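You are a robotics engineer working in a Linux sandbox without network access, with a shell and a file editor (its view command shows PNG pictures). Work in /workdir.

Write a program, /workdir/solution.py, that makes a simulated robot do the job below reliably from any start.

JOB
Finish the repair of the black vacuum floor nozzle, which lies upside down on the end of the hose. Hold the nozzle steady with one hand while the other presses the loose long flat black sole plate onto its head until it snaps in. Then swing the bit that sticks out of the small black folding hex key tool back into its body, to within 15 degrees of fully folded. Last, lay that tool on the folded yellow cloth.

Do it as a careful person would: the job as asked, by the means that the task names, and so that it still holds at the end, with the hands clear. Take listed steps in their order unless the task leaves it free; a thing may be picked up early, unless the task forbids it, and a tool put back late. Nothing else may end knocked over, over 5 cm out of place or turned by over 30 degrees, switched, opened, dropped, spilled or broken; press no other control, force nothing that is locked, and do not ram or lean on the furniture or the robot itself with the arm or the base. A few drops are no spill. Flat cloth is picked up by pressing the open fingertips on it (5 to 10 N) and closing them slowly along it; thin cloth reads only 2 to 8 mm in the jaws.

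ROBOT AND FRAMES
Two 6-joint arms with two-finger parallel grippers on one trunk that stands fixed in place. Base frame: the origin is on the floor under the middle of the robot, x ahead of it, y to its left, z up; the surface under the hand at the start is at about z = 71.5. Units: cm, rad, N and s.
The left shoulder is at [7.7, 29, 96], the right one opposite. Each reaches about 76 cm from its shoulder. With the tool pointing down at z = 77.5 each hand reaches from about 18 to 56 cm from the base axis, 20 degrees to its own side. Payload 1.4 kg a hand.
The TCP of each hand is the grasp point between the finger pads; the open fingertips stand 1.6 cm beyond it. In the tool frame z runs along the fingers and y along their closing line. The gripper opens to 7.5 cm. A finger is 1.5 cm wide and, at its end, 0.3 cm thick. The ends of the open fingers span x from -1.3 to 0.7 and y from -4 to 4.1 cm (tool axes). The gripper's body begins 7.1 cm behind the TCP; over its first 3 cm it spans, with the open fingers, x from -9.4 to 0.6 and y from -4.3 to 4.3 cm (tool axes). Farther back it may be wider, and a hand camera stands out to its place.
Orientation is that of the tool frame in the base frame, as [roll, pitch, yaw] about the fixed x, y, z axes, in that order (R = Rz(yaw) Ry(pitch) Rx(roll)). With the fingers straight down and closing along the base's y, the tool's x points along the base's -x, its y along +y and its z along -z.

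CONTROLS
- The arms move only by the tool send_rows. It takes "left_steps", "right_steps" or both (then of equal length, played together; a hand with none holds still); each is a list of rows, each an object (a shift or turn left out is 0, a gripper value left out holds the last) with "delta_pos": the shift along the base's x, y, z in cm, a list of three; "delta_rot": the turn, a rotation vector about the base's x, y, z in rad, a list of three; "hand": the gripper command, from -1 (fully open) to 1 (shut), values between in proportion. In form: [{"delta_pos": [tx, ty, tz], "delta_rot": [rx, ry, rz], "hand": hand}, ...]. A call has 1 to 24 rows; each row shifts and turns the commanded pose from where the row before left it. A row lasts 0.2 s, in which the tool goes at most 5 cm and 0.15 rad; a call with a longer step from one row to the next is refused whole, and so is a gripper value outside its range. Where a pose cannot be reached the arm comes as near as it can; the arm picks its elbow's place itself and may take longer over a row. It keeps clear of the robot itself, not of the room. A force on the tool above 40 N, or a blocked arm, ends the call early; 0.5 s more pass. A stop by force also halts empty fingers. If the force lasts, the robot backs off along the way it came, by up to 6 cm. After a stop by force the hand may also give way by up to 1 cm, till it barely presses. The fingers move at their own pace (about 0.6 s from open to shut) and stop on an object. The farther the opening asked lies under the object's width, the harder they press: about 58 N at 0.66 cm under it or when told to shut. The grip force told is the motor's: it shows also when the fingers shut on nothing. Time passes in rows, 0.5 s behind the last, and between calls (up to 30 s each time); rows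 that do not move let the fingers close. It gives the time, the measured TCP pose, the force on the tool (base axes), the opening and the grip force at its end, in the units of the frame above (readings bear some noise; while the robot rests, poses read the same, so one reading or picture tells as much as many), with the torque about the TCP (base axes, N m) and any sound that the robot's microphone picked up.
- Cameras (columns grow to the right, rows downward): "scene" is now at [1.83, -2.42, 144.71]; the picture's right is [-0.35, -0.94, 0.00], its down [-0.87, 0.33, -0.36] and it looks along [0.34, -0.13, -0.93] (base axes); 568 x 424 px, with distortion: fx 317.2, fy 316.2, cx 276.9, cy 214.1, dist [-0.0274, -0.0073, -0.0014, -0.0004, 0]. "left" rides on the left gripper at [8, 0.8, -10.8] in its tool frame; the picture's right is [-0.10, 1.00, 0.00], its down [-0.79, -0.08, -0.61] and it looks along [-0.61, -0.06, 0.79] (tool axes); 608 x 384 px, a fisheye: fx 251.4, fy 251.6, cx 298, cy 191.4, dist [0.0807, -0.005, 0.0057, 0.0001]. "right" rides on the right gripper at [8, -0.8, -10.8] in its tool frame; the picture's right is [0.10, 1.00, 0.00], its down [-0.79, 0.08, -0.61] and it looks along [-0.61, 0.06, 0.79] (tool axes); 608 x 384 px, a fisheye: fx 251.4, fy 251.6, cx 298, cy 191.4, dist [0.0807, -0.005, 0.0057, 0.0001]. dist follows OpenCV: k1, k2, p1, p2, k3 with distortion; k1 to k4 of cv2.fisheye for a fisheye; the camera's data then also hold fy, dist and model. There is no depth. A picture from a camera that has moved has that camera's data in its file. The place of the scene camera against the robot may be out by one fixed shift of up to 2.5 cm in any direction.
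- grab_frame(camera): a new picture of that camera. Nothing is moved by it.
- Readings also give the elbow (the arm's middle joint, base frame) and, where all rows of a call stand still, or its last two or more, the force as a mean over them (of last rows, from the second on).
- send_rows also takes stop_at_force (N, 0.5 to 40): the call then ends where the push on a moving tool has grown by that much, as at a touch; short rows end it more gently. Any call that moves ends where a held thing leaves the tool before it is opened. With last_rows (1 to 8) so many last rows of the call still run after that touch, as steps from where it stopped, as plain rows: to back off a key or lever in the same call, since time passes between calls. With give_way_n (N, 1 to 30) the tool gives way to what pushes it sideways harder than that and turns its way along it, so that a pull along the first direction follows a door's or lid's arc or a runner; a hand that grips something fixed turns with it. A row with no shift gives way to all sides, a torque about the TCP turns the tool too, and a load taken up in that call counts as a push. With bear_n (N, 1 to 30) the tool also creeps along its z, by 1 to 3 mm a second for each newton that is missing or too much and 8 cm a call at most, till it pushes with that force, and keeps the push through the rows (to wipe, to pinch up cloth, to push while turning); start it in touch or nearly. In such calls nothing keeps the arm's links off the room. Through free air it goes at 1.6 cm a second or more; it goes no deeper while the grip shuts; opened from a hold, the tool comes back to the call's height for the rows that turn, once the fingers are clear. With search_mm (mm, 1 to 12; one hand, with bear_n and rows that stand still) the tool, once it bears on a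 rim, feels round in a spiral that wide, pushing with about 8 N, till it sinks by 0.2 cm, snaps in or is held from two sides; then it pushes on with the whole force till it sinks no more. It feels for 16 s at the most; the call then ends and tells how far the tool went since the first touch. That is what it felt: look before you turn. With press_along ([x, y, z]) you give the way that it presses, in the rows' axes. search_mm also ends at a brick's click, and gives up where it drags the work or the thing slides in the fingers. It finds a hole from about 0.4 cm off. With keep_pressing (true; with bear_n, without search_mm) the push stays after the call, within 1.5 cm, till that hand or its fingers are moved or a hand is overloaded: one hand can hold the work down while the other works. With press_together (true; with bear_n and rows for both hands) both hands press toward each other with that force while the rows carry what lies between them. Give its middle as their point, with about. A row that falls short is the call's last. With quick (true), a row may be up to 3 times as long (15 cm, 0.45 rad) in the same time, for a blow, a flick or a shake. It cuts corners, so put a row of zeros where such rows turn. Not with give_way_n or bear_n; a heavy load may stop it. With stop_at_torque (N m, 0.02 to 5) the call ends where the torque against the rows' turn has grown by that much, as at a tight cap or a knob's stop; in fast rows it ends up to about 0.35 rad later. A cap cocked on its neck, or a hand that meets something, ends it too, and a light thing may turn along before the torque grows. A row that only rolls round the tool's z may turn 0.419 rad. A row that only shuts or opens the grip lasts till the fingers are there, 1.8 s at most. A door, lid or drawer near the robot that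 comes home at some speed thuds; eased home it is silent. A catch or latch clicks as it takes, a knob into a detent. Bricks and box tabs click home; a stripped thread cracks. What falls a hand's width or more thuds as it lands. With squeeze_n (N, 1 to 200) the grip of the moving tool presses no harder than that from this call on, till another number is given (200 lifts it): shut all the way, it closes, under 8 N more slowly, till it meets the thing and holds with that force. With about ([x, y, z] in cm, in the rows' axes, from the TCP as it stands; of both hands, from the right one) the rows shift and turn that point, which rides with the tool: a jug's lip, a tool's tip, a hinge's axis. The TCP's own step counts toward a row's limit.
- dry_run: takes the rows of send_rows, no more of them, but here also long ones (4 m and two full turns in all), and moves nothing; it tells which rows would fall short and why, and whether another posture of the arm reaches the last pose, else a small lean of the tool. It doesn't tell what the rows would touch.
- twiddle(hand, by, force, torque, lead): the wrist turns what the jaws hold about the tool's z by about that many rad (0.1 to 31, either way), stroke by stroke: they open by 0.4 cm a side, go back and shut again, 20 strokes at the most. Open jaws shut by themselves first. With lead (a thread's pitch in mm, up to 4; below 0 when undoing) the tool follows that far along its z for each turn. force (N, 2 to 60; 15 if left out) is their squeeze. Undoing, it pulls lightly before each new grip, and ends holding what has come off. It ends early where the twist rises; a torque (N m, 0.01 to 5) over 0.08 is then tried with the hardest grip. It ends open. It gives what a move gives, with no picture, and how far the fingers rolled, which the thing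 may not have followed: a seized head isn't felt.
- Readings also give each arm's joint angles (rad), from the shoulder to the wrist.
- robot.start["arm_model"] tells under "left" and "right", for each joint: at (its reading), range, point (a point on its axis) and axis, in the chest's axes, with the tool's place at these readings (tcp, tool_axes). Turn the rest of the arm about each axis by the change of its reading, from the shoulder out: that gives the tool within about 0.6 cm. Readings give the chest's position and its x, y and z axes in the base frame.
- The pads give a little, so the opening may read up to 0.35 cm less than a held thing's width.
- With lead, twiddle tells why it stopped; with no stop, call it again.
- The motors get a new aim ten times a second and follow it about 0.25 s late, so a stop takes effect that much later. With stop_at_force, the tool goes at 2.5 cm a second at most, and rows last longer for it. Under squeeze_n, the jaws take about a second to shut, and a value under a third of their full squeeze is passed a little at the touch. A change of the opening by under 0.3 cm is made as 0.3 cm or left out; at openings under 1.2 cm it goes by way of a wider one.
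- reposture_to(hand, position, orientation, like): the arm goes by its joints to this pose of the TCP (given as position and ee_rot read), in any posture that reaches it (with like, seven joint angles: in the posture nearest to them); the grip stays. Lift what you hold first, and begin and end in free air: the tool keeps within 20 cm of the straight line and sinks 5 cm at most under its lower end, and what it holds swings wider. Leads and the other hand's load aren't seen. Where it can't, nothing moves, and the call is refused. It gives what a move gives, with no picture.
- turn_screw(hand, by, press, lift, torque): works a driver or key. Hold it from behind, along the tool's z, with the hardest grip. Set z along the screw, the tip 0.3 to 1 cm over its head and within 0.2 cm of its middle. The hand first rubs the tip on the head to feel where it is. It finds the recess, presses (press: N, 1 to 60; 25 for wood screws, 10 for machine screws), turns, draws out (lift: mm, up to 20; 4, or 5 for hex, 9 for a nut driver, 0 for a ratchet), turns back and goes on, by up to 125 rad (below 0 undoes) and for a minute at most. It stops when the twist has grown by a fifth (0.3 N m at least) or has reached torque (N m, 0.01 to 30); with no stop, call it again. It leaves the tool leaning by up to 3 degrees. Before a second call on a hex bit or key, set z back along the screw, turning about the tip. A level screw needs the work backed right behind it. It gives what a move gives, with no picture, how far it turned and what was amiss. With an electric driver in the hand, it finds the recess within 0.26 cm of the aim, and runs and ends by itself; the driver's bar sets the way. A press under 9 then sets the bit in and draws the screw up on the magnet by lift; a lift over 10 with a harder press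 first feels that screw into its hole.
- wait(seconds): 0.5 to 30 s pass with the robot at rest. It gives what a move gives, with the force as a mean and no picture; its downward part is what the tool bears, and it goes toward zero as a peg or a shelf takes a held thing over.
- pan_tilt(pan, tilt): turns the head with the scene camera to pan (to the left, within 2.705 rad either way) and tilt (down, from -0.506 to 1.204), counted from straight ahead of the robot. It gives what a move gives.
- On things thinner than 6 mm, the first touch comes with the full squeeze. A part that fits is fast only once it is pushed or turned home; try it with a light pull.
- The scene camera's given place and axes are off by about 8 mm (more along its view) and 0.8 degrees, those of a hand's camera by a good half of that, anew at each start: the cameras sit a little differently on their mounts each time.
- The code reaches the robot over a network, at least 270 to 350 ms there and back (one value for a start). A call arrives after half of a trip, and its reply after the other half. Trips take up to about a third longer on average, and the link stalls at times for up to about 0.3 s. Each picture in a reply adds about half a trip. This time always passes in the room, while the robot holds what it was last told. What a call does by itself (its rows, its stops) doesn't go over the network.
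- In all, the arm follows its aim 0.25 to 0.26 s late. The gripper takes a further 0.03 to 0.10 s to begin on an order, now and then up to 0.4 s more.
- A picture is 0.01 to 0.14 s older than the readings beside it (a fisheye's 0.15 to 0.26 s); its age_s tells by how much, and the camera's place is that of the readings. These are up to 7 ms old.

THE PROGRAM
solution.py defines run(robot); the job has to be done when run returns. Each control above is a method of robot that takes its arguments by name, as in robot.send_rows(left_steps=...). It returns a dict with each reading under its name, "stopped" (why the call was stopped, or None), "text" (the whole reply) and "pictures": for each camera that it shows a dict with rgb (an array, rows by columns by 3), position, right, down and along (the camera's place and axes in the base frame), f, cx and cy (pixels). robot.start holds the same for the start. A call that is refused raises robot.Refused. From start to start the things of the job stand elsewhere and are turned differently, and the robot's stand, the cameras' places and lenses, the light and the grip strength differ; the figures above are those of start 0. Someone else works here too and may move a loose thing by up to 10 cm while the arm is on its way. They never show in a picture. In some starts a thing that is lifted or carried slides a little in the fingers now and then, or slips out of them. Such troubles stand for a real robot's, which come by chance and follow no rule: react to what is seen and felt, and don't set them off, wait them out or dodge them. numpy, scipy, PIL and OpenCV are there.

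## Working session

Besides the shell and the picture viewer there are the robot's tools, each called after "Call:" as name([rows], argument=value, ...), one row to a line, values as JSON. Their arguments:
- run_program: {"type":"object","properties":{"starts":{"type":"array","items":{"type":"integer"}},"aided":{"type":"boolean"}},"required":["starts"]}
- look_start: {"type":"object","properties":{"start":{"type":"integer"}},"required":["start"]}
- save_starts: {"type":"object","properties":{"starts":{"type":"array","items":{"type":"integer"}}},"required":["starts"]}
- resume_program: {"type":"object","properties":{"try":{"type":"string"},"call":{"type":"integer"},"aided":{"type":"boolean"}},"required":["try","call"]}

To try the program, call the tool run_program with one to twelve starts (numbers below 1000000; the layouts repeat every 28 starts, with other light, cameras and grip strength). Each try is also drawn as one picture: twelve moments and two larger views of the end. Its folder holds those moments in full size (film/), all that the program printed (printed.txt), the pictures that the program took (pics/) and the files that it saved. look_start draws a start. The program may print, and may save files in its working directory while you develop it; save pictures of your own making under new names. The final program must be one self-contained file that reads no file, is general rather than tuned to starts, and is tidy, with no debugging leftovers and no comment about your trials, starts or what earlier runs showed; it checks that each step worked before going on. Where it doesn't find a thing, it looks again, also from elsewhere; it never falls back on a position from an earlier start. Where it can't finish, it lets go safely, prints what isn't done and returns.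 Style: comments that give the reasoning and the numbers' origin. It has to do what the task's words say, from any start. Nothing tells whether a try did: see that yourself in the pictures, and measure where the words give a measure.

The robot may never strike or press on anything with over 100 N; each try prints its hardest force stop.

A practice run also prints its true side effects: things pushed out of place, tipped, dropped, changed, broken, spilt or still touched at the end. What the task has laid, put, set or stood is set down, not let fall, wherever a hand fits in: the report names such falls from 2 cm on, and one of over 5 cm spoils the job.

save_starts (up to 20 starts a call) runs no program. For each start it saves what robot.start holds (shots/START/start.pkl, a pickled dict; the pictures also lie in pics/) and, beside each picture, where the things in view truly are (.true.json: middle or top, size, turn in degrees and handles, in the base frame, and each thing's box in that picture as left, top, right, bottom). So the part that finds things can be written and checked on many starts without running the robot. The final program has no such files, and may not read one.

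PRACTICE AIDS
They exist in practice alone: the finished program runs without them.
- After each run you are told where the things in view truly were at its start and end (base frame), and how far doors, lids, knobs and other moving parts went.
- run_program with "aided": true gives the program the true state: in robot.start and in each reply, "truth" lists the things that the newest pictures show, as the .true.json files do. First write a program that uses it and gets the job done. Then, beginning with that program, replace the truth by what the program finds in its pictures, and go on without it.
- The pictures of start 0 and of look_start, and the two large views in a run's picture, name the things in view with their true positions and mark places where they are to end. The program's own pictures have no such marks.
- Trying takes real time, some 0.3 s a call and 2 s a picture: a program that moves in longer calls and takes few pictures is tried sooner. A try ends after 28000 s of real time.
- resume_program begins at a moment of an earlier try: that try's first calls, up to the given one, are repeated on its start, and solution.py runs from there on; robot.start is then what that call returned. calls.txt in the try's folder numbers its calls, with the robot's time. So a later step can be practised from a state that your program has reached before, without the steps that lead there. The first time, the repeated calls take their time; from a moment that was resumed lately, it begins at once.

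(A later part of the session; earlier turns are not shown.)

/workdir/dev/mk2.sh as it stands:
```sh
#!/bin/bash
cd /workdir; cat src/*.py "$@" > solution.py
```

View /workdir/view/a.png

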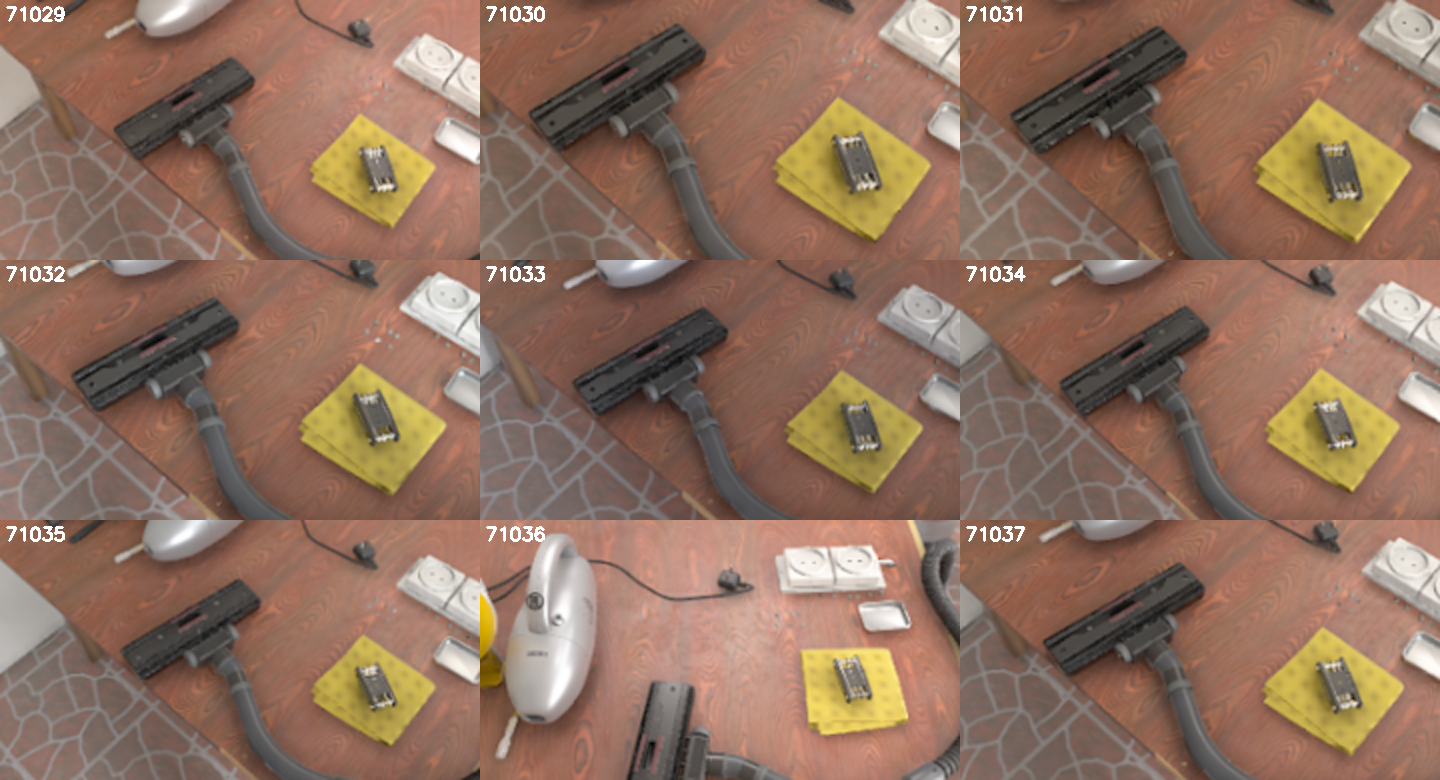

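Call:
run_program(starts=[71038,71039,71040,71041,71042,71043,71044,71045,71046,71047])

```text
start 71038: the program ran to its end; ended at 462 s after 297 calls; force stops 0; side effects: none; picture: runs/078_start71038/film.png
truly, at the start (base frame, cm): vacuum floor nozzle middle [48.8, -1.5, 73.5], turned 105.0 degrees; nozzle head middle [57.2, 2.9, 72.8], turned to 0.0 degrees (shut -14.0, open 14.0); folding hex key tool middle [61.7, -16.6, 72.6], turned -175.0 degrees; folded cleaning cloth middle [43.1, -27.6, 72.5], turned -135.0 degrees; near nozzle wheel middle [49.9, 3.4, 74.4], turned to 0.0 degrees (shut 0.0, open 360.0); vacuum hose handle middle [34.3, -13.0, 73.4], turned 105.0 degrees; far nozzle wheel middle [54.9, -4.0, 74.4], turned to 0.0 degrees (shut 0.0, open 360.0); steel parts dish middle [47.7, -44.2, 72.3], turned -131.0 degrees; nozzle sole plate middle [66.5, 11.4, 72.0], turned -135.0 degrees
truly, at the end (base frame, cm): vacuum floor nozzle middle [48.8, -1.3, 73.5], turned 105.0 degrees; nozzle head middle [57.3, 3.1, 72.8], turned to -0.0 degrees (shut -14.0, open 14.0); folding hex key tool middle [42.5, -28.4, 74.6], turned -87.0 degrees; folded cleaning cloth middle [43.2, -28.1, 72.5], turned -135.0 degrees; six millimetre hex key middle [40.5, -29.1, 74.7], turned to 0.2 degrees (shut 0.0, open 180.0); five millimetre hex key middle [40.4, -28.2, 74.7], turned to 0.2 degrees (shut 0.0, open 180.0); four millimetre hex key middle [40.4, -27.5, 74.7], turned to 0.2 degrees (shut 0.0, open 180.0); steel parts dish middle [47.7, -44.2, 72.3], turned -131.0 degrees; vacuum hose handle middle [34.4, -12.8, 73.4], turned 105.0 degrees; plastic chip middle [33.0, -4.8, 71.6], turned -165.0 degrees
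truly, parts that move: nozzle head turns from -14 (shut) to 14 (open) degrees: 0 at the start, 0 to 0 on the way, -0 at the end; near nozzle wheel turns from 0 (shut) to 360 (open) degrees: 0 at the start, 0 to 0 on the way, 0 at the end; far nozzle wheel turns from 0 (shut) to 360 (open) degrees: 0 at the start, 0 to 0 on the way, 0 at the end; fold-out cross-head bit turns from 0 (shut) to 180 (open) degrees: 178 at the start, 11.1 to 180 on the way, 11.2 at the end; six millimetre hex key turns from 0 (shut) to 180 (open) degrees: 0 at the start, 0 to 0.2 on the way, 0.2 at the end; five millimetre hex key turns from 0 (shut) to 180 (open) degrees: 0 at the start, 0 to 0.2 on the way, 0.2 at the end; four millimetre hex key turns from 0 (shut) to 180 (open) degrees: 0 at the start, 0 to 0.2 on the way, 0.2 at the end; two millimetre hex key turns from 0 (shut) to 180 (open) degrees: 0 at the start, 0 to 0.3 on the way, 0.3 at the end
Done: the sole plate is snapped in, and the folded tool lies on the cloth.

start 71039: the program ran to its end; ended at 348 s after 222 calls; force stops 0; side effects: none; picture: runs/078_start71039/film.png
truly, at the start (base frame, cm): vacuum floor nozzle middle [45.2, 2.1, 73.5], turned 105.0 degrees; nozzle head middle [53.7, 6.5, 72.8], turned to 0.0 degrees (shut -14.0, open 14.0); fold-out cross-head bit middle [53.1, -23.9, 72.5], turned to 178.0 degrees (shut 0.0, open 180.0); folding hex key tool middle [55.6, -19.3, 72.6], turned 153.0 degrees; folded cleaning cloth middle [39.6, -24.0, 72.5], turned -135.0 degrees; vacuum hose handle middle [30.8, -9.4, 73.4], turned 105.0 degrees; plastic chip middle [15.2, -22.7, 71.6], turned -165.0 degrees; steel parts dish middle [44.2, -40.7, 72.3], turned -131.0 degrees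; far nozzle wheel middle [51.4, -0.5, 74.4], turned to 0.0 degrees (shut 0.0, open 360.0); near nozzle wheel middle [46.4, 6.9, 74.4], turned to 0.0 degrees (shut 0.0, open 360.0); black hand vacuum plug middle [71.1, -28.6, 73.4], turned 110.0 degrees
truly, at the end (base frame, cm): vacuum floor nozzle middle [44.9, 2.8, 73.5], turned 105.0 degrees; nozzle head middle [53.4, 7.2, 72.8], turned to -0.0 degrees (shut -14.0, open 14.0); fold-out cross-head bit middle [38.3, -23.9, 74.3], turned to 12.9 degrees (shut 0.0, open 180.0); folding hex key tool middle [39.7, -23.7, 74.6], turned 107.0 degrees; folded cleaning cloth middle [39.4, -23.7, 72.5], turned -136.0 degrees; steel parts dish middle [44.2, -40.7, 72.3], turned -131.0 degrees; three millimetre hex key middle [37.4, -23.4, 74.7], turned to 0.1 degrees (shut 0.0, open 180.0); six millimetre hex key middle [41.5, -22.5, 74.7], turned to 0.2 degrees (shut 0.0, open 180.0); vacuum hose handle middle [30.7, -8.9, 73.4], turned 106.0 degrees; near nozzle wheel middle [46.1, 7.6, 74.4], turned to 0.0 degrees (shut 0.0, open 360.0)
truly, parts that move: nozzle head turns from -14 (shut) to 14 (open) degrees: 0 at the start, -0.1 to 0.1 on the way, -0 at the end; fold-out cross-head bit turns from 0 (shut) to 180 (open) degrees: 178 at the start, 12.8 to 178 on the way, 12.9 at the end; far nozzle wheel turns from 0 (shut) to 360 (open) degrees: 0 at the start, 0 to 0 on the way, 0 at the end; near nozzle wheel turns from 0 (shut) to 360 (open) degrees: 0 at the start, 0 to 0 on the way, 0 at the end; fan speed knob turns from 0 (shut) to 100 (open) degrees: 0 at the start, 0 to 0 on the way, 0 at the end; six millimetre hex key turns from 0 (shut) to 180 (open) degrees: 0 at the start, 0 to 0.2 on the way, 0.2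 at the end; five millimetre hex key turns from 0 (shut) to 180 (open) degrees: 0 at the start, 0 to 0.2 on the way, 0.2 at the end; four millimetre hex key turns from 0 (shut) to 180 (open) degrees: 0 at the start, 0 to 0.2 on the way, 0.2 at the end
Done: the sole plate is snapped in, and the folded tool lies on the cloth.

start 71040: the program ran to its end; ended at 359 s after 233 calls; force stops 0; side effects: none; picture: runs/078_start71040/film.png
truly, at the start (base frame, cm): vacuum floor nozzle middle [45.2, 2.1, 73.5], turned 105.0 degrees; nozzle head middle [53.7, 6.5, 72.8], turned to 0.0 degrees (shut -14.0, open 14.0); fold-out cross-head bit middle [49.9, -14.4, 72.5], turned to 178.0 degrees (shut 0.0, open 180.0); folding hex key tool middle [54.3, -17.4, 72.6], turned 58.0 degrees; folded cleaning cloth middle [39.6, -24.0, 72.5], turned -135.0 degrees; near nozzle wheel middle [46.4, 6.9, 74.4], turned to 0.0 degrees (shut 0.0, open 360.0); vacuum hose handle middle [30.8, -9.4, 73.4], turned 105.0 degrees; far nozzle wheel middle [51.4, -0.5, 74.4], turned to 0.0 degrees (shut 0.0, open 360.0); plastic chip middle [15.2, -22.7, 71.6], turned -165.0 degrees; steel parts dish middle [44.2, -40.7, 72.3], turned -131.0 degrees; nozzle sole plate middle [63.0, 14.9, 72.0], turned -135.0 degrees; black hand vacuum plug middle [71.1, -28.6, 73.4], turned 110.0 degrees
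truly, at the end (base frame, cm): vacuum floor nozzle middle [45.1, 2.4, 73.5], turned 105.0 degrees; nozzle head middle [53.6, 6.9, 72.8], turned to -0.0 degrees (shut -14.0, open 14.0); folding hex key tool middle [39.1, -24.1, 74.6], turned -79.0 degrees; folded cleaning cloth middle [39.6, -23.6, 72.5], turned -135.0 degrees; six millimetre hex key middle [37.2, -25.1, 74.7], turned to 0.2 degrees (shut 0.0, open 180.0); steel parts dish middle [44.2, -40.7, 72.3], turned -131.0 degrees; five millimetre hex key middle [37.0, -24.2, 74.7], turned to 0.2 degrees (shut 0.0, open 180.0); four millimetre hex key middle [36.9, -23.6, 74.7], turned to 0.2 degrees (shut 0.0, open 180.0); vacuum hose handle middle [30.8, -9.2, 73.4], turned 106.0 degrees; near nozzle wheel middle [46.3, 7.3, 74.4], turned to 0.0 degrees (shut 0.0, open 360.0)
truly, parts that move: nozzle head turns from -14 (shut) to 14 (open) degrees: 0 at the start, 0 to 0 on the way, -0 at the end; fold-out cross-head bit turns from 0 (shut) to 180 (open) degrees: 178 at the start, 12.7 to 180 on the way, 12.8 at the end; near nozzle wheel turns from 0 (shut) to 360 (open) degrees: 0 at the start, 0 to 0 on the way, 0 at the end; far nozzle wheel turns from 0 (shut) to 360 (open) degrees: 0 at the start, 0 to 0 on the way, 0 at the end; two millimetre hex key turns from 0 (shut) to 180 (open) degrees: 0 at the start, 0 to 0.1 on the way, 0.1 at the end; three millimetre hex key turns from 0 (shut) to 180 (open) degrees: 0 at the start, 0 to 0.1 on the way, 0.1 at the end; hand vacuum switch turns from -11 (shut) to 11 (open) degrees: -11 at the start, -11 to -11 on the way, -11 at the end; fan speed knob turns from 0 (shut) to 100 (open) degrees: 0 at the start, 0 to 0 on the way, 0 at the end
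Done: the sole plate is snapped in, and the folded tool lies on the cloth.

start 71041: the program ran to its end; ended at 403 s after 267 calls; force stops 0; side effects: none; picture: runs/078_start71041/film.png
truly, at the start (base frame, cm): vacuum floor nozzle middle [45.2, 2.1, 73.5], turned 105.0 degrees; nozzle head middle [53.7, 6.5, 72.8], turned to 0.0 degrees (shut -14.0, open 14.0); folding hex key tool middle [56.2, -13.2, 72.6], turned -150.0 degrees; folded cleaning cloth middle [39.6, -24.0, 72.5], turned -135.0 degrees; near nozzle wheel middle [46.4, 6.9, 74.4], turned to 0.0 degrees (shut 0.0, open 360.0); far nozzle wheel middle [51.4, -0.5, 74.4], turned to 0.0 degrees (shut 0.0, open 360.0); vacuum hose handle middle [30.8, -9.4, 73.4], turned 105.0 degrees; nozzle sole plate middle [63.0, 14.9, 72.0], turned -135.0 degrees; steel parts dish middle [44.2, -40.7, 72.3], turned -131.0 degrees; six millimetre hex key middle [54.7, -11.7, 72.7], turned to 0.0 degrees (shut 0.0, open 180.0); five millimetre hex key middle [55.4, -11.3, 72.7], turned to 0.0 degrees (shut 0.0, open 180.0); hand vacuum dust cup middle [75.1, 10.9, 76.8], turned -140.0 degrees; clear-handled screwdriver middle [76.3, 17.2, 72.0], turned -144.0 degrees; hand vacuum switch middle [80.5, 4.3, 86.4], turned to -11.0 degrees (shut -11.0, open 11.0)
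truly, at the end (base frame, cm): vacuum floor nozzle middle [45.3, 2.3, 73.5], turned 104.0 degrees; nozzle head middle [53.8, 6.6, 72.8], turned to -0.0 degrees (shut -14.0, open 14.0); folding hex key tool middle [39.8, -24.0, 74.6], turned -80.0 degrees; folded cleaning cloth middle [39.6, -24.0, 72.5], turned -135.0 degrees; six millimetre hex key middle [37.8, -25.0, 74.7], turned to 0.1 degrees (shut 0.0, open 180.0); steel parts dish middle [44.2, -40.7, 72.3], turned -131.0 degrees; five millimetre hex key middle [37.6, -24.1, 74.7], turned to 0.1 degrees (shut 0.0, open 180.0); four millimetre hex key middle [37.5, -23.5, 74.7], turned to 0.1 degrees (shut 0.0, open 180.0); vacuum hose handle middle [30.9, -9.2, 73.4], turned 105.0 degrees
truly, parts that move: nozzle head turns from -14 (shut) to 14 (open) degrees: 0 at the start, 0 to 0.2 on the way, -0 at the end; near nozzle wheel turns from 0 (shut) to 360 (open) degrees: 0 at the start, 0 to 0 on the way, 0 at the end; far nozzle wheel turns from 0 (shut) to 360 (open) degrees: 0 at the start, 0 to 0 on the way, 0 at the end; six millimetre hex key turns from 0 (shut) to 180 (open) degrees: 0 at the start, 0 to 0.1 on the way, 0.1 at the end; five millimetre hex key turns from 0 (shut) to 180 (open) degrees: 0 at the start, 0 to 0.1 on the way, 0.1 at the end; hand vacuum switch turns from -11 (shut) to 11 (open) degrees: -11 at the start, -11 to -11 on the way, -11 at the end; fold-out cross-head bit turns from 0 (shut) to 180 (open) degrees: 178 at the start, 12.1 to 178 on the way, 12.2 at the end; fan speed knob turns from 0 (shut) to 100 (open) degrees: 0 at the start, 0 to 0 on the way, 0 at the end
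Done: the sole plate is snapped in, and the folded tool lies on the cloth.

start 71042: the program ran to its end; ended at 346 s after 220 calls; force stops 0; side effects: none; picture: runs/078_start71042/film.png
truly, at the start (base frame, cm): vacuum floor nozzle middle [48.8, -1.5, 73.5], turned 105.0 degrees; nozzle head middle [57.2, 2.9, 72.8], turned to 0.0 degrees (shut -14.0, open 14.0); fold-out cross-head bit middle [51.7, -20.1, 72.5], turned to 178.0 degrees (shut 0.0, open 180.0); folding hex key tool middle [56.8, -18.8, 72.6], turned 106.0 degrees; folded cleaning cloth middle [43.1, -27.6, 72.5], turned -135.0 degrees; vacuum hose handle middle [34.3, -13.0, 73.4], turned 105.0 degrees; plastic chip middle [18.7, -26.2, 71.6], turned -165.0 degrees; two millimetre hex key middle [55.1, -20.3, 72.6], turned to 0.0 degrees (shut 0.0, open 180.0); far nozzle wheel middle [54.9, -4.0, 74.4], turned to 0.0 degrees (shut 0.0, open 360.0); near nozzle wheel middle [49.9, 3.4, 74.4], turned to 0.0 degrees (shut 0.0, open 360.0); steel parts dish middle [47.7, -44.2, 72.3], turned -131.0 degrees
truly, at the end (base frame, cm): vacuum floor nozzle middle [48.7, -1.1, 73.5], turned 105.0 degrees; nozzle head middle [57.1, 3.4, 72.8], turned to -0.0 degrees (shut -14.0, open 14.0); folding hex key tool middle [43.0, -28.2, 74.6], turned -83.0 degrees; folded cleaning cloth middle [43.2, -27.9, 72.5], turned -135.0 degrees; six millimetre hex key middle [41.0, -29.0, 74.7], turned to 0.2 degrees (shut 0.0, open 180.0); five millimetre hex key middle [40.9, -28.1, 74.7], turned to 0.2 degrees (shut 0.0, open 180.0); four millimetre hex key middle [40.8, -27.5, 74.7], turned to 0.2 degrees (shut 0.0, open 180.0); steel parts dish middle [47.7, -44.2,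 72.3], turned -131.0 degrees; vacuum hose handle middle [34.3, -12.7, 73.4], turned 106.0 degrees; plastic chip middle [33.0, -4.8, 71.6], turned -165.0 degrees
truly, parts that move: nozzle head turns from -14 (shut) to 14 (open) degrees: 0 at the start, 0 to 0 on the way, -0 at the end; fold-out cross-head bit turns from 0 (shut) to 180 (open) degrees: 178 at the start, 12.5 to 179.5 on the way, 12.7 at the end; two millimetre hex key turns from 0 (shut) to 180 (open) degrees: 0 at the start, 0 to 0.2 on the way, 0.2 at the end; far nozzle wheel turns from 0 (shut) to 360 (open) degrees: 0 at the start, 0 to 0 on the way, 0 at the end; near nozzle wheel turns from 0 (shut) to 360 (open) degrees: 0 at the start, 0 to 0 on the way, 0 at the end; five millimetre hex key turns from 0 (shut) to 180 (open) degrees: 0 at the start, 0 to 0.2 on the way, 0.2 at the end; three millimetre hex key turns from 0 (shut) to 180 (open) degrees: 0 at the start, 0 to 0.2 on the way, 0.2 at the end; six millimetre hex key turns from 0 (shut) to 180 (open) degrees: 0 at the start, 0 to 0.2 on the way, 0.2 at the end
Done: the sole plate is snapped in, and the folded tool lies on the cloth.

start 71043: the program ran to its end; ended at 1235 s after 699 calls; force stops 0; side effects: none; picture: runs/078_start71043/film.png
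truly, at the start (base frame, cm): vacuum floor nozzle middle [45.2, 2.1, 73.5], turned 105.0 degrees; nozzle head middle [53.7, 6.5, 72.8], turned to 0.0 degrees (shut -14.0, open 14.0); fold-out cross-head bit middle [58.9, -9.7, 72.5], turned to 178.0 degrees (shut 0.0, open 180.0); folding hex key tool middle [54.7, -12.9, 72.6], turned -51.0 degrees; folded cleaning cloth middle [39.6, -24.0, 72.5], turned -135.0 degrees; vacuum hose handle middle [30.8, -9.4, 73.4], turned 105.0 degrees; five millimetre hex key middle [52.9, -14.0, 72.7], turned to 0.0 degrees (shut 0.0, open 180.0); six millimetre hex key middle [53.4, -14.7, 72.7], turned to 0.0 degrees (shut 0.0, open 180.0); plastic chip middle [15.2, -22.7, 71.6], turned -165.0 degrees; far nozzle wheel middle [51.4, -0.5, 74.4], turned to 0.0 degrees (shut 0.0, open 360.0); steel parts dish middle [44.2, -40.7, 72.3], turned -131.0 degrees; near nozzle wheel middle [46.4, 6.9, 74.4], turned to 0.0 degrees (shut 0.0, open 360.0); black hand vacuum plug middle [71.1, -28.6, 73.4], turned 110.0 degrees
truly, at the end (base frame, cm): vacuum floor nozzle middle [45.4, 3.2, 73.5], turned 104.0 degrees; nozzle head middle [54.0, 7.4, 72.8], turned to -0.0 degrees (shut -14.0, open 14.0); fold-out cross-head bit middle [58.9, -9.7, 72.5], turned to 178.0 degrees (shut 0.0, open 180.0); folding hex key tool middle [54.7, -12.9, 72.6], turned -51.0 degrees; folded cleaning cloth middle [39.6, -24.0, 72.5], turned -135.0 degrees; steel parts dish middle [44.2, -40.7, 72.3], turned -131.0 degrees; vacuum hose handle middle [31.0, -8.4, 73.4], turned 106.0 degrees; six millimetre hex key middle [53.4, -14.7, 72.7], turned to 0.0 degrees (shut 0.0, open 180.0); five millimetre hex key middle [52.9, -14.0, 72.7], turned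 to 0.0 degrees (shut 0.0, open 180.0); near nozzle wheel middle [46.7, 8.0, 74.4], turned to -0.0 degrees (shut 0.0, open 360.0)
truly, parts that move: nozzle head turns from -14 (shut) to 14 (open) degrees: 0 at the start, -0.2 to 0.1 on the way, -0 at the end; fold-out cross-head bit turns from 0 (shut) to 180 (open) degrees: 178 at the start, 178 to 178 on the way, 178 at the end; five millimetre hex key turns from 0 (shut) to 180 (open) degrees: 0 at the start, 0 to 0 on the way, 0 at the end; six millimetre hex key turns from 0 (shut) to 180 (open) degrees: 0 at the start, 0 to 0 on the way, 0 at the end; far nozzle wheel turns from 0 (shut) to 360 (open) degrees: 0 at the start, 0 to 0 on the way, -0 at the end; near nozzle wheel turns from 0 (shut) to 360 (open) degrees: 0 at the start, 0 to 0 on the way, -0 at the end; hand vacuum switch turns from -11 (shut) to 11 (open) degrees: -11 at the start, -11 to -11 on the way, -11 at the end; four millimetre hex key turns from 0 (shut) to 180 (open) degrees: 0 at the start, 0 to 0 on the way, 0 at the end
snapping the sole plate in: the left hand is held 0.9 cm off its goal
snapping the sole plate in: the left hand is held 1.1 cm off its goal
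snapping the sole plate in: the left hand is held 1.0 cm off its goal
snapping the sole plate in: the left hand is held 0.9 cm off its goal
snapping the sole plate in: the left hand is held 1.4 cm off its goal
snapping the sole plate in: the left hand is held 0.7 cm off its goal
snapping the sole plate in: the left hand is held 1.3 cm off its goal
snapping the sole plate in: the left hand is held 1.4 cm off its goal
snapping the sole plate in: the left hand is held 1.0 cm off its goal
snapping the sole plate in: the left hand is held 1.3 cm off its goal
Not done: snapping the sole plate in, folding the bit, laying the tool on the cloth.

start 71044: the program ran to its end; ended at 358 s after 218 calls; force stops 0; side effects: none; picture: runs/078_start71044/film.png
truly, at the start (base frame, cm): vacuum floor nozzle middle [35.5, -1.5, 73.5], turned 150.0 degrees; nozzle head middle [38.4, 7.6, 72.8], turned to 0.0 degrees (shut -14.0, open 14.0); folding hex key tool middle [51.6, -6.8, 72.6], turned 0.0 degrees; folded cleaning cloth middle [50.0, -24.0, 72.5], turned -90.0 degrees; vacuum hose handle middle [33.4, -19.9, 73.4], turned 150.0 degrees; near nozzle wheel middle [32.9, 2.7, 74.4], turned to 0.0 degrees (shut 0.0, open 360.0); far nozzle wheel middle [41.7, 1.0, 74.4], turned to 0.0 degrees (shut 0.0, open 360.0); nozzle sole plate middle [39.0, 20.1, 72.0], turned -90.0 degrees; six millimetre hex key middle [52.2, -8.9, 72.7], turned to 0.0 degrees (shut 0.0, open 180.0); hand vacuum dust cup middle [50.4, 25.8, 76.8], turned -95.0 degrees; hand vacuum switch middle [58.9, 25.0, 86.4], turned to -11.0 degrees (shut -11.0, open 11.0); clear-handled screwdriver middle [46.8, 31.1, 72.0], turned -99.0 degrees; fan speed knob middle [53.0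, 39.4, 97.5], turned to 0.0 degrees (shut 0.0, open 100.0)
truly, at the end (base frame, cm): vacuum floor nozzle middle [35.5, -1.5, 73.5], turned 150.0 degrees; nozzle head middle [38.3, 7.6, 72.8], turned to -0.0 degrees (shut -14.0, open 14.0); fold-out cross-head bit middle [48.9, -24.1, 74.3], turned to 12.5 degrees (shut 0.0, open 180.0); folding hex key tool middle [50.3, -24.2, 74.6], turned 94.0 degrees; folded cleaning cloth middle [50.0, -24.2, 72.5], turned -90.0 degrees; fan speed knob middle [53.0, 39.4, 97.5], turned to 0.0 degrees (shut 0.0, open 100.0); fan front grille middle [54.5, 45.2, 87.0], turned -91.0 degrees; black dusting brush attachment middle [43.2, 49.9, 73.4], turned -86.0 degrees; clear-handled screwdriver middle [46.8, 31.1, 72.0], turned -99.0 degrees; vacuum hose handle middle [33.4, -19.8, 73.4], turned 150.0 degrees; black-handled paint brush middle [46.0, 43.7, 72.1], turned -89.0 degrees; fan rotor middle [58.7, 45.2, 87.0], turned to -0.0 degrees (shut 0.0, open 360.0); three millimetre hex key middle [48.1, -23.4, 74.7], turned to 0.1 degrees (shut 0.0, open 180.0); yellow desk fan middle [60.2, 45.1, 86.2], turned -91.0 degrees; hand vacuum dust cup middle [50.4, 25.8, 76.8], turned -95.0 degrees; hand vacuum switch middle [58.9, 25.0, 86.4], turned to -11.0 degrees (shut -11.0, open 11.0)
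truly, parts that move: nozzle head turns from -14 (shut) to 14 (open) degrees: 0 at the start, -0.1 to 0 on the way, -0 at the end; near nozzle wheel turns from 0 (shut) to 360 (open) degrees: 0 at the start, 0 to 0 on the way, 0 at the end; far nozzle wheel turns from 0 (shut) to 360 (open) degrees: 0 at the start, 0 to 0 on the way, 0 at the end; six millimetre hex key turns from 0 (shut) to 180 (open) degrees: 0 at the start, 0 to 0.1 on the way, 0.1 at the end; hand vacuum switch turns from -11 (shut) to 11 (open) degrees: -11 at the start, -11 to -11 on the way, -11 at the end; fan speed knob turns from 0 (shut) to 100 (open) degrees: 0 at the start, 0 to 0 on the way, 0 at the end; fan rotor turns from 0 (shut) to 360 (open) degrees: -0 at the start, -0 to -0 on the way, -0 at the end; fold-out cross-head bit turns from 0 (shut) to 180 (open) degrees: 178 at the start, 12.4 to 179.7 on the way, 12.5 at the end
Done: the sole plate is snapped in, and the folded tool lies on the cloth.

start 71045: the program ran to its end; ended at 410 s after 257 calls; force stops 0; side effects: none; picture: runs/078_start71045/film.png
truly, at the start (base frame, cm): vacuum floor nozzle middle [45.2, 2.1, 73.5], turned 105.0 degrees; nozzle head middle [53.7, 6.5, 72.8], turned to 0.0 degrees (shut -14.0, open 14.0); folding hex key tool middle [62.5, -10.3, 72.6], turned -11.0 degrees; folded cleaning cloth middle [39.6, -24.0, 72.5], turned -135.0 degrees; vacuum hose handle middle [30.8, -9.4, 73.4], turned 105.0 degrees; far nozzle wheel middle [51.4, -0.5, 74.4], turned to 0.0 degrees (shut 0.0, open 360.0); near nozzle wheel middle [46.4, 6.9, 74.4], turned to 0.0 degrees (shut 0.0, open 360.0); steel parts dish middle [44.2, -40.7, 72.3], turned -131.0 degrees
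truly, at the end (base frame, cm): vacuum floor nozzle middle [45.2, 2.3, 73.5], turned 105.0 degrees; nozzle head middle [53.7, 6.7, 72.8], turned to -0.0 degrees (shut -14.0, open 14.0); fold-out cross-head bit middle [37.3, -24.0, 74.3], turned to 13.0 degrees (shut 0.0, open 180.0); folding hex key tool middle [38.7, -23.9, 74.6], turned 102.0 degrees; folded cleaning cloth middle [39.6, -23.7, 72.5], turned -135.0 degrees; two millimetre hex key middle [36.8, -25.2, 74.7], turned to 0.2 degrees (shut 0.0, open 180.0); steel parts dish middle [44.2, -40.7, 72.3], turned -131.0 degrees; three millimetre hex key middle [36.5, -23.4, 74.7], turned to 0.2 degrees (shut 0.0, open 180.0); five millimetre hex key middle [40.8, -23.7, 74.7], turned to 0.2 degrees (shut 0.0, open 180.0); six millimetre hex key middle [40.6, -22.9, 74.7], turned to 0.2 degrees (shut 0.0, open 180.0); vacuum hose handle middle [30.8, -9.3, 73.4], turned 105.0 degrees
truly, parts that move: nozzle head turns from -14 (shut) to 14 (open) degrees: 0 at the start, 0 to 0 on the way, -0 at the end; far nozzle wheel turns from 0 (shut) to 360 (open) degrees: 0 at the start, 0 to 0 on the way, 0 at the end; near nozzle wheel turns from 0 (shut) to 360 (open) degrees: 0 at the start, 0 to 0 on the way, 0 at the end; fold-out cross-head bit turns from 0 (shut) to 180 (open) degrees: 178 at the start, 12.9 to 180 on the way, 13 at the end; five millimetre hex key turns from 0 (shut) to 180 (open) degrees: 0 at the start, 0 to 0.2 on the way, 0.2 at the end; three millimetre hex key turns from 0 (shut) to 180 (open) degrees: 0 at the start, 0 to 0.2 on the way, 0.2 at the end; six millimetre hex key turns from 0 (shut) to 180 (open) degrees: 0 at the start, 0 to 0.2 on the way, 0.2 at the end; dust cup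 release button slides from 0 (shut) to 3 (open) mm: -0 at the start, -0 to -0 on the way, -0 at the end
Done: the sole plate is snapped in, and the folded tool lies on the cloth.

start 71046: the program ran to its end; ended at 491 s after 317 calls; force stops 0; side effects: none; picture: runs/078_start71046/film.png
truly, at the start (base frame, cm): vacuum floor nozzle middle [45.2, 2.1, 73.5], turned 105.0 degrees; nozzle head middle [53.7, 6.5, 72.8], turned to 0.0 degrees (shut -14.0, open 14.0); fold-out cross-head bit middle [59.4, -19.1, 72.5], turned to 178.0 degrees (shut 0.0, open 180.0); folding hex key tool middle [58.9, -13.8, 72.6], turned -172.0 degrees; folded cleaning cloth middle [39.6, -24.0, 72.5], turned -135.0 degrees; vacuum hose handle middle [30.8, -9.4, 73.4], turned 105.0 degrees; near nozzle wheel middle [46.4, 6.9, 74.4], turned to 0.0 degrees (shut 0.0, open 360.0); steel parts dish middle [44.2, -40.7, 72.3], turned -131.0 degrees; far nozzle wheel middle [51.4, -0.5, 74.4], turned to 0.0 degrees (shut 0.0, open 360.0); nozzle sole plate middle [63.0, 14.9, 72.0], turned -135.0 degrees
truly, at the end (base frame, cm): vacuum floor nozzle middle [45.2, 2.3, 73.5], turned 105.0 degrees; nozzle head middle [53.6, 6.8, 72.8], turned to -0.0 degrees (shut -14.0, open 14.0); folding hex key tool middle [39.3, -24.3, 74.6], turned -78.0 degrees; folded cleaning cloth middle [39.7, -24.3, 72.5], turned -135.0 degrees; six millimetre hex key middle [37.3, -25.3, 74.7], turned to 0.2 degrees (shut 0.0, open 180.0); five millimetre hex key middle [37.2, -24.4, 74.7], turned to 0.2 degrees (shut 0.0, open 180.0); steel parts dish middle [44.2, -40.7, 72.3], turned -131.0 degrees; four millimetre hex key middle [37.0, -23.8, 74.7], turned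 to 0.2 degrees (shut 0.0, open 180.0); vacuum hose handle middle [30.8, -9.3, 73.4], turned 105.0 degrees; near nozzle wheel middle [46.3, 7.2, 74.4], turned to 0.0 degrees (shut 0.0, open 360.0)
truly, parts that move: nozzle head turns from -14 (shut) to 14 (open) degrees: 0 at the start, 0 to 0 on the way, -0 at the end; fold-out cross-head bit turns from 0 (shut) to 180 (open) degrees: 178 at the start, 10.6 to 178.5 on the way, 10.7 at the end; near nozzle wheel turns from 0 (shut) to 360 (open) degrees: 0 at the start, 0 to 0 on the way, 0 at the end; far nozzle wheel turns from 0 (shut) to 360 (open) degrees: 0 at the start, 0 to 0 on the way, 0 at the end; six millimetre hex key turns from 0 (shut) to 180 (open) degrees: 0 at the start, 0 to 0.2 on the way, 0.2 at the end; five millimetre hex key turns from 0 (shut) to 180 (open) degrees: 0 at the start, 0 to 0.2 on the way, 0.2 at the end; four millimetre hex key turns from 0 (shut) to 180 (open) degrees: 0 at the start, 0 to 0.2 on the way, 0.2 at the end; two millimetre hex key turns from 0 (shut) to 180 (open) degrees: 0 at the start, 0 to 0.2 on the way, 0.2 at the end
folding the bit: the bit still sticks out
Done: the sole plate is snapped in, and the folded tool lies on the cloth.

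start 71047: the program ran to its end; ended at 326 s after 192 calls; force stops 0; side effects: none; picture: runs/078_start71047/film.png
truly, at the start (base frame, cm): vacuum floor nozzle middle [41.7, -1.5, 73.5], turned 105.0 degrees; nozzle head middle [50.2, 2.9, 72.8], turned to 0.0 degrees (shut -14.0, open 14.0); folding hex key tool middle [54.7, -16.0, 72.6], turned -50.0 degrees; folded cleaning cloth middle [36.1, -27.6, 72.5], turned -135.0 degrees; near nozzle wheel middle [42.9, 3.4, 74.4], turned to 0.0 degrees (shut 0.0, open 360.0); far nozzle wheel middle [47.9, -4.0, 74.4], turned to 0.0 degrees (shut 0.0, open 360.0); vacuum hose handle middle [27.3, -13.0, 73.4], turned 105.0 degrees; six millimetre hex key middle [53.5, -17.9, 72.7], turned to 0.0 degrees (shut 0.0, open 180.0); nozzle sole plate middle [59.5, 11.4, 72.0], turned -135.0 degrees; steel parts dish middle [40.7, -44.2, 72.3], turned -131.0 degrees; hand vacuum dust cup middle [71.6, 7.3, 76.8], turned -140.0 degrees; black hand vacuum plug middle [67.5, -32.2, 73.4], turned 110.0 degrees; clear-handled screwdriver middle [72.8, 13.6, 72.0], turned -144.0 degrees
truly, at the end (base frame, cm): vacuum floor nozzle middle [41.7, -1.2, 73.5], turned 105.0 degrees; nozzle head middle [50.1, 3.2, 72.8], turned to -0.0 degrees (shut -14.0, open 14.0); fold-out cross-head bit middle [34.0, -27.8, 74.3], turned to 12.1 degrees (shut 0.0, open 180.0); folding hex key tool middle [35.4, -27.9, 74.6], turned 95.0 degrees; folded cleaning cloth middle [36.1, -27.6, 72.5], turned -135.0 degrees; two millimetre hex key middle [33.4, -29.0, 74.7], turned to 0.1 degrees (shut 0.0, open 180.0); three millimetre hex key middle [33.2, -27.1, 74.7], turned to 0.1 degrees (shut 0.0, open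 180.0); five millimetre hex key middle [37.5, -28.0, 74.7], turned to 0.1 degrees (shut 0.0, open 180.0); steel parts dish middle [40.7, -44.2, 72.3], turned -131.0 degrees; six millimetre hex key middle [37.5, -27.1, 74.7], turned to 0.1 degrees (shut 0.0, open 180.0); vacuum hose handle middle [27.3, -12.8, 73.4], turned 105.0 degrees
truly, parts that move: nozzle head turns from -14 (shut) to 14 (open) degrees: 0 at the start, -0.1 to 0.1 on the way, -0 at the end; near nozzle wheel turns from 0 (shut) to 360 (open) degrees: 0 at the start, 0 to 0 on the way, 0 at the end; far nozzle wheel turns from 0 (shut) to 360 (open) degrees: 0 at the start, 0 to 0 on the way, 0 at the end; six millimetre hex key turns from 0 (shut) to 180 (open) degrees: 0 at the start, 0 to 0.1 on the way, 0.1 at the end; fold-out cross-head bit turns from 0 (shut) to 180 (open) degrees: 178 at the start, 12 to 180 on the way, 12.1 at the end; five millimetre hex key turns from 0 (shut) to 180 (open) degrees: 0 at the start, 0 to 0.1 on the way, 0.1 at the end; four millimetre hex key turns from 0 (shut) to 180 (open) degrees: 0 at the start, 0 to 0.1 on the way, 0.1 at the end; three millimetre hex key turns from 0 (shut) to 180 (open) degrees: 0 at the start, 0 to 0.1 on the way, 0.1 at the end
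Done: the sole plate is snapped in, and the folded tool lies on the cloth.
```

View /workdir/runs/078_start71043/film.png

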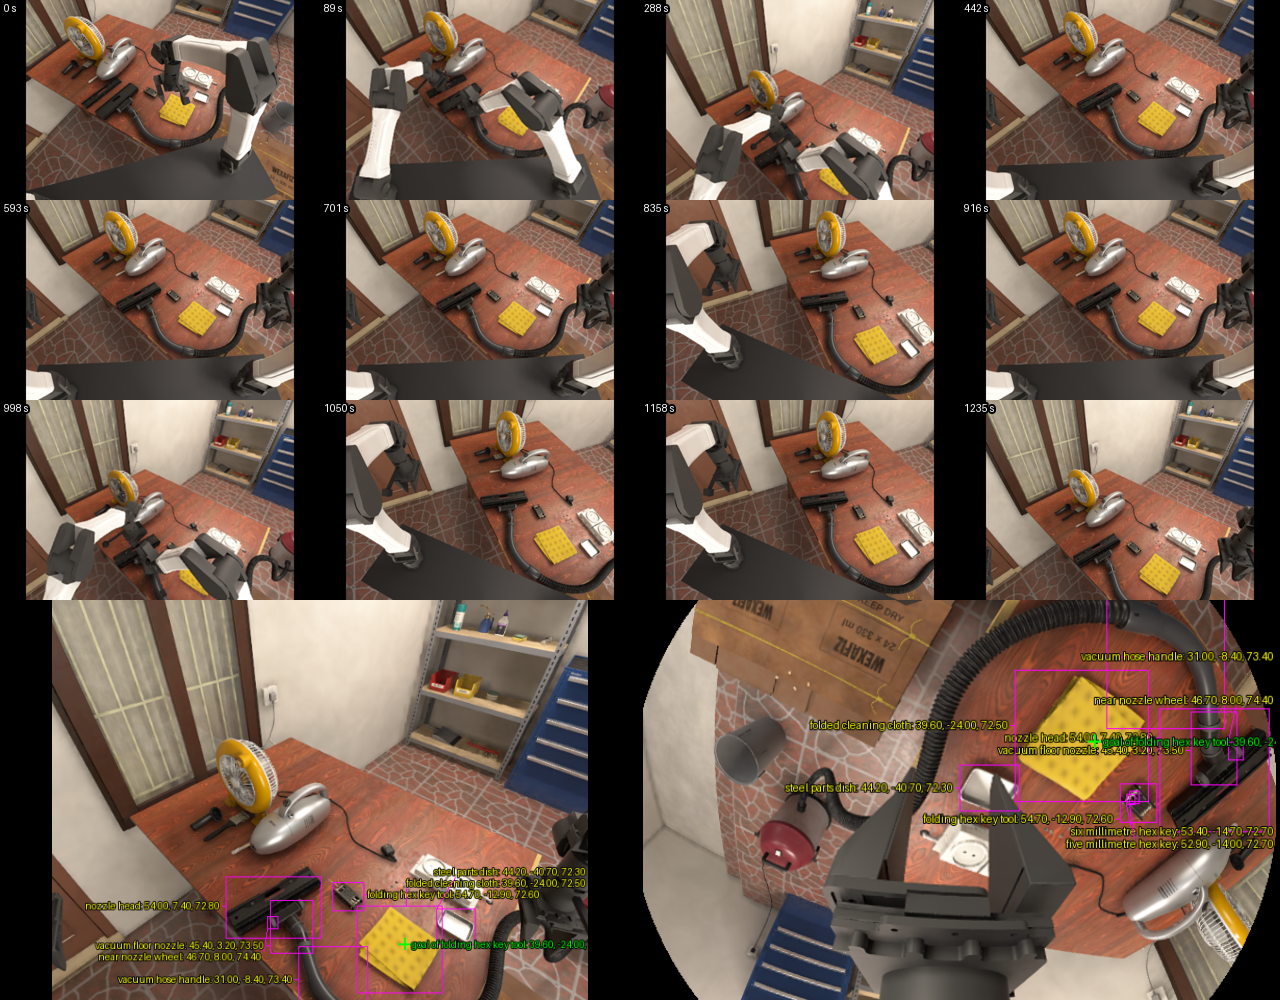

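```bash
cd /workdir; sed -n 1,140p runs/078_start71043/calls.txt | awk '{printf "%s:%s:%s ", $1,$2,$4} END{print ""}'; ls runs/078_start71043/pics | head -60; cat dev/rows.py
```

```text
1:0.9:reposture_to 2:2.6:send_rows 3:3.7:reposture_to 4:6.3:send_rows 5:7.6:send_rows 6:9.1:send_rows 7:9.5:grab_frame 8:12.0:send_rows 9:12.3:grab_frame 10:14.8:send_rows 11:15.2:grab_frame 12:18.3:send_rows 13:19.6:send_rows 14:21.1:send_rows 15:21.4:grab_frame 16:23.9:send_rows 17:24.3:grab_frame 18:26.8:send_rows 19:27.1:grab_frame 20:30.2:send_rows 21:31.8:pan_tilt 22:32.1:grab_frame 23:34.6:pan_tilt 24:35.0:grab_frame 25:37.5:send_rows 26:37.9:dry_run 27:43.8:send_rows 28:45.1:send_rows 29:45.5:grab_frame 30:49.0:send_rows 31:50.7:send_rows 32:51.9:send_rows 33:55.6:send_rows 34:56.9:send_rows 35:57.2:dry_run 36:62.1:send_rows 37:62.5:grab_frame 38:63.7:dry_run 39:66.8:send_rows 40:67.1:grab_frame 41:69.6:send_rows 42:70.0:grab_frame 43:71.8:send_rows 44:73.2:send_rows 45:74.4:send_rows 46:75.7:send_rows 47:76.9:send_rows 48:78.2:send_rows 49:79.5:send_rows 50:80.8:send_rows 51:82.1:send_rows 52:83.4:send_rows 53:85.3:send_rows 54:87.6:send_rows 55:89.1:send_rows 56:90.3:send_rows 57:91.6:send_rows 58:92.9:send_rows 59:94.2:send_rows 60:95.5:send_rows 61:96.8:send_rows 62:98.1:send_rows 63:100.0:send_rows 64:101.2:send_rows 65:101.6:grab_frame 66:103.1:send_rows 67:105.4:send_rows 68:106.7:send_rows 69:107.9:send_rows 70:109.2:send_rows 71:110.5:send_rows 72:111.8:send_rows 73:113.0:send_rows 74:114.3:send_rows 75:115.8:send_rows 76:117.5:send_rows 77:118.8:send_rows 78:120.1:send_rows 79:120.5:dry_run 80:123.4:send_rows 81:123.8:grab_frame 82:124.7:dry_run 83:127.2:send_rows 84:128.7:send_rows 85:129.9:send_rows 86:131.2:send_rows 87:132.5:send_rows 88:135.8:send_rows 89:139.7:send_rows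 90:142.0:send_rows 91:143.3:send_rows 92:144.6:send_rows 93:146.3:send_rows 94:147.8:send_rows 95:148.9:reposture_to 96:150.6:send_rows 97:151.0:dry_run 98:153.1:send_rows 99:153.6:grab_frame 100:154.3:dry_run 101:155.8:send_rows 102:157.7:send_rows 103:159.0:send_rows 104:160.3:send_rows 105:161.6:send_rows 106:162.9:send_rows 107:164.1:send_rows 108:165.4:send_rows 109:166.7:send_rows 110:168.0:send_rows 111:169.2:send_rows 112:170.5:send_rows 113:172.8:send_rows 114:174.1:send_rows 115:175.2:reposture_to 116:180.4:send_rows 117:181.7:send_rows 118:183.2:send_rows 119:185.5:send_rows 120:186.7:send_rows 121:187.8:reposture_to 122:193.3:send_rows 123:194.7:pan_tilt 124:195.1:grab_frame 125:197.5:pan_tilt 126:197.8:grab_frame 127:204.0:send_rows 128:204.3:grab_frame 129:205.6:reposture_to 130:210.0:send_rows 131:212.9:pan_tilt 132:213.3:grab_frame 133:217.6:send_rows 134:218.0:grab_frame 135:219.3:reposture_to 136:221.8:send_rows 137:225.1:pan_tilt 138:225.5:grab_frame 139:228.6:pan_tilt 140:228.9:grab_frame 
000_left.json
000_left.png
000_right.json
000_right.png
000_scene.json
000_scene.png
008_left.json
008_left.png
011_left.json
011_left.png
013_left.json
013_left.png
018_right.json
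018_right.png
021_right.json
021_right.png
023_right.json
023_right.png
027_scene.json
027_scene.png
029_scene.json
029_scene.png
035_right.json
035_right.png
046_left.json
046_left.png
049_left.json
049_left.png
052_left.json
052_left.png
081_left.json
081_left.png
100_left.json
100_left.png
122_left.json
122_left.png
151_scene.json
151_scene.png
153_scene.json
153_scene.png
155_left.json
155_left.png
160_scene.json
160_scene.png
162_left.json
162_left.png
167_scene.json
167_scene.png
169_scene.json
169_scene.png
174_right.json
174_right.png
184_left.json
184_left.png
188_left.json
188_left.png
207_left.json
207_left.png
234_scene.json
234_scene.png
"""python3 dev/rows.py RUN from to side"""
exec(open('/workdir/dev/vt.py').read())
L=load(sys.argv[1]); s=sys.argv[4]
for i in range(int(sys.argv[2]),int(sys.argv[3])):
    tag,n,k,o=L[i]
    if n!='send_rows' or s+'_steps' not in k: print(i,tag,n); continue
    rows=k[s+'_steps']; p=tru(o,'nozzle sole plate') if 'truth' in o else None; h=tru(o,'nozzle head') if 'truth' in o else None
    rel=''
    if p and h:
        H=lying(*h['centre'][:2],74.1,heading_of(h['axis']) if 'axis' in h else h['yaw']+79); rel=(H.local(np.array(p['centre'])-(0,0,.5)),p['tilt'],'hand',H.local(o[s+'_position']))
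    print(i,tag[:22],np.sum([r.get('delta_pos',[0,0,0]) for r in rows],0),'F',np.array(o[s+'_force']),o[s+'_width'],*rel,[l[-60:] for l in o['text'].splitlines() if 'out of reach' in l] or '')
```

```bash
cd /workdir; dev/mk2.sh dev/spy.py; python3 -c "import solution"; cat dev/vt.py | head -40
```

```text
import sys; sys.path.insert(0,'/workdir/dev'); sys.path.insert(0,'/workdir')
from lg import *
import glob
exec(''.join(open(f).read() for f in sorted(glob.glob('/workdir/src/*.py'))))
CS={}; _load=load
def load(run):
    import re,os
    CS.clear(); f=f'/workdir/runs/{run}/out.txt'
    for m in re.finditer(r'camera (\w+) (\S+) \[(.*?)\]',open(f).read() if os.path.exists(f) else ''): CS[m[1]]=np.array(m[3].split(),float)
    return _load(run)
def mkview(c,p,r):
    if c=='scene': return View(p,np.zeros(3))
    h=Pose(np.array(r[c+'_position'],float),Rotation.from_euler('xyz',r[c+'_ee_rot']).as_matrix())
    return View(p,h.R@CS.get(c,np.zeros(3)),h,r[c+'_width'])
def truths(run):
    T={}
    for t,c,p,r in pics(run):
        th=r['truth']; th=th['things'] if isinstance(th,dict) else th
        for x in th: T.setdefault(x['name'],x)
    h=T['nozzle head']; H=lying(*h['centre'][:2],74.1,heading_of(h['axis'])); t=T['folding hex key tool']
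    return H,H@lying(-1.8,12.4,-2.6,0),lying(*t['centre'],t['yaw']+90)
def canvas(v,g=0.7,sc=1):
    im=gam(v.lens['rgb'],g); im[v.free==0]=(im[v.free==0]*0.6+(0,0,70)).astype('uint8')
    return cv2.resize(im,None,fx=sc,fy=sc,interpolation=cv2.INTER_CUBIC)
def draw(im,v,sc=1):
    px,tg,hits,seen=v.last[:4]
    for a,h,s in zip(px,hits,seen):
        if s: cv2.circle(im,tuple(np.round((a+0.5)*sc-0.5).astype(int).tolist()),1 if sc>1 else 0,(0,255,0) if h else (255,0,255),-1)
    return im
def deg(R): return np.degrees(Rotation.from_matrix(R).as_rotvec())
```

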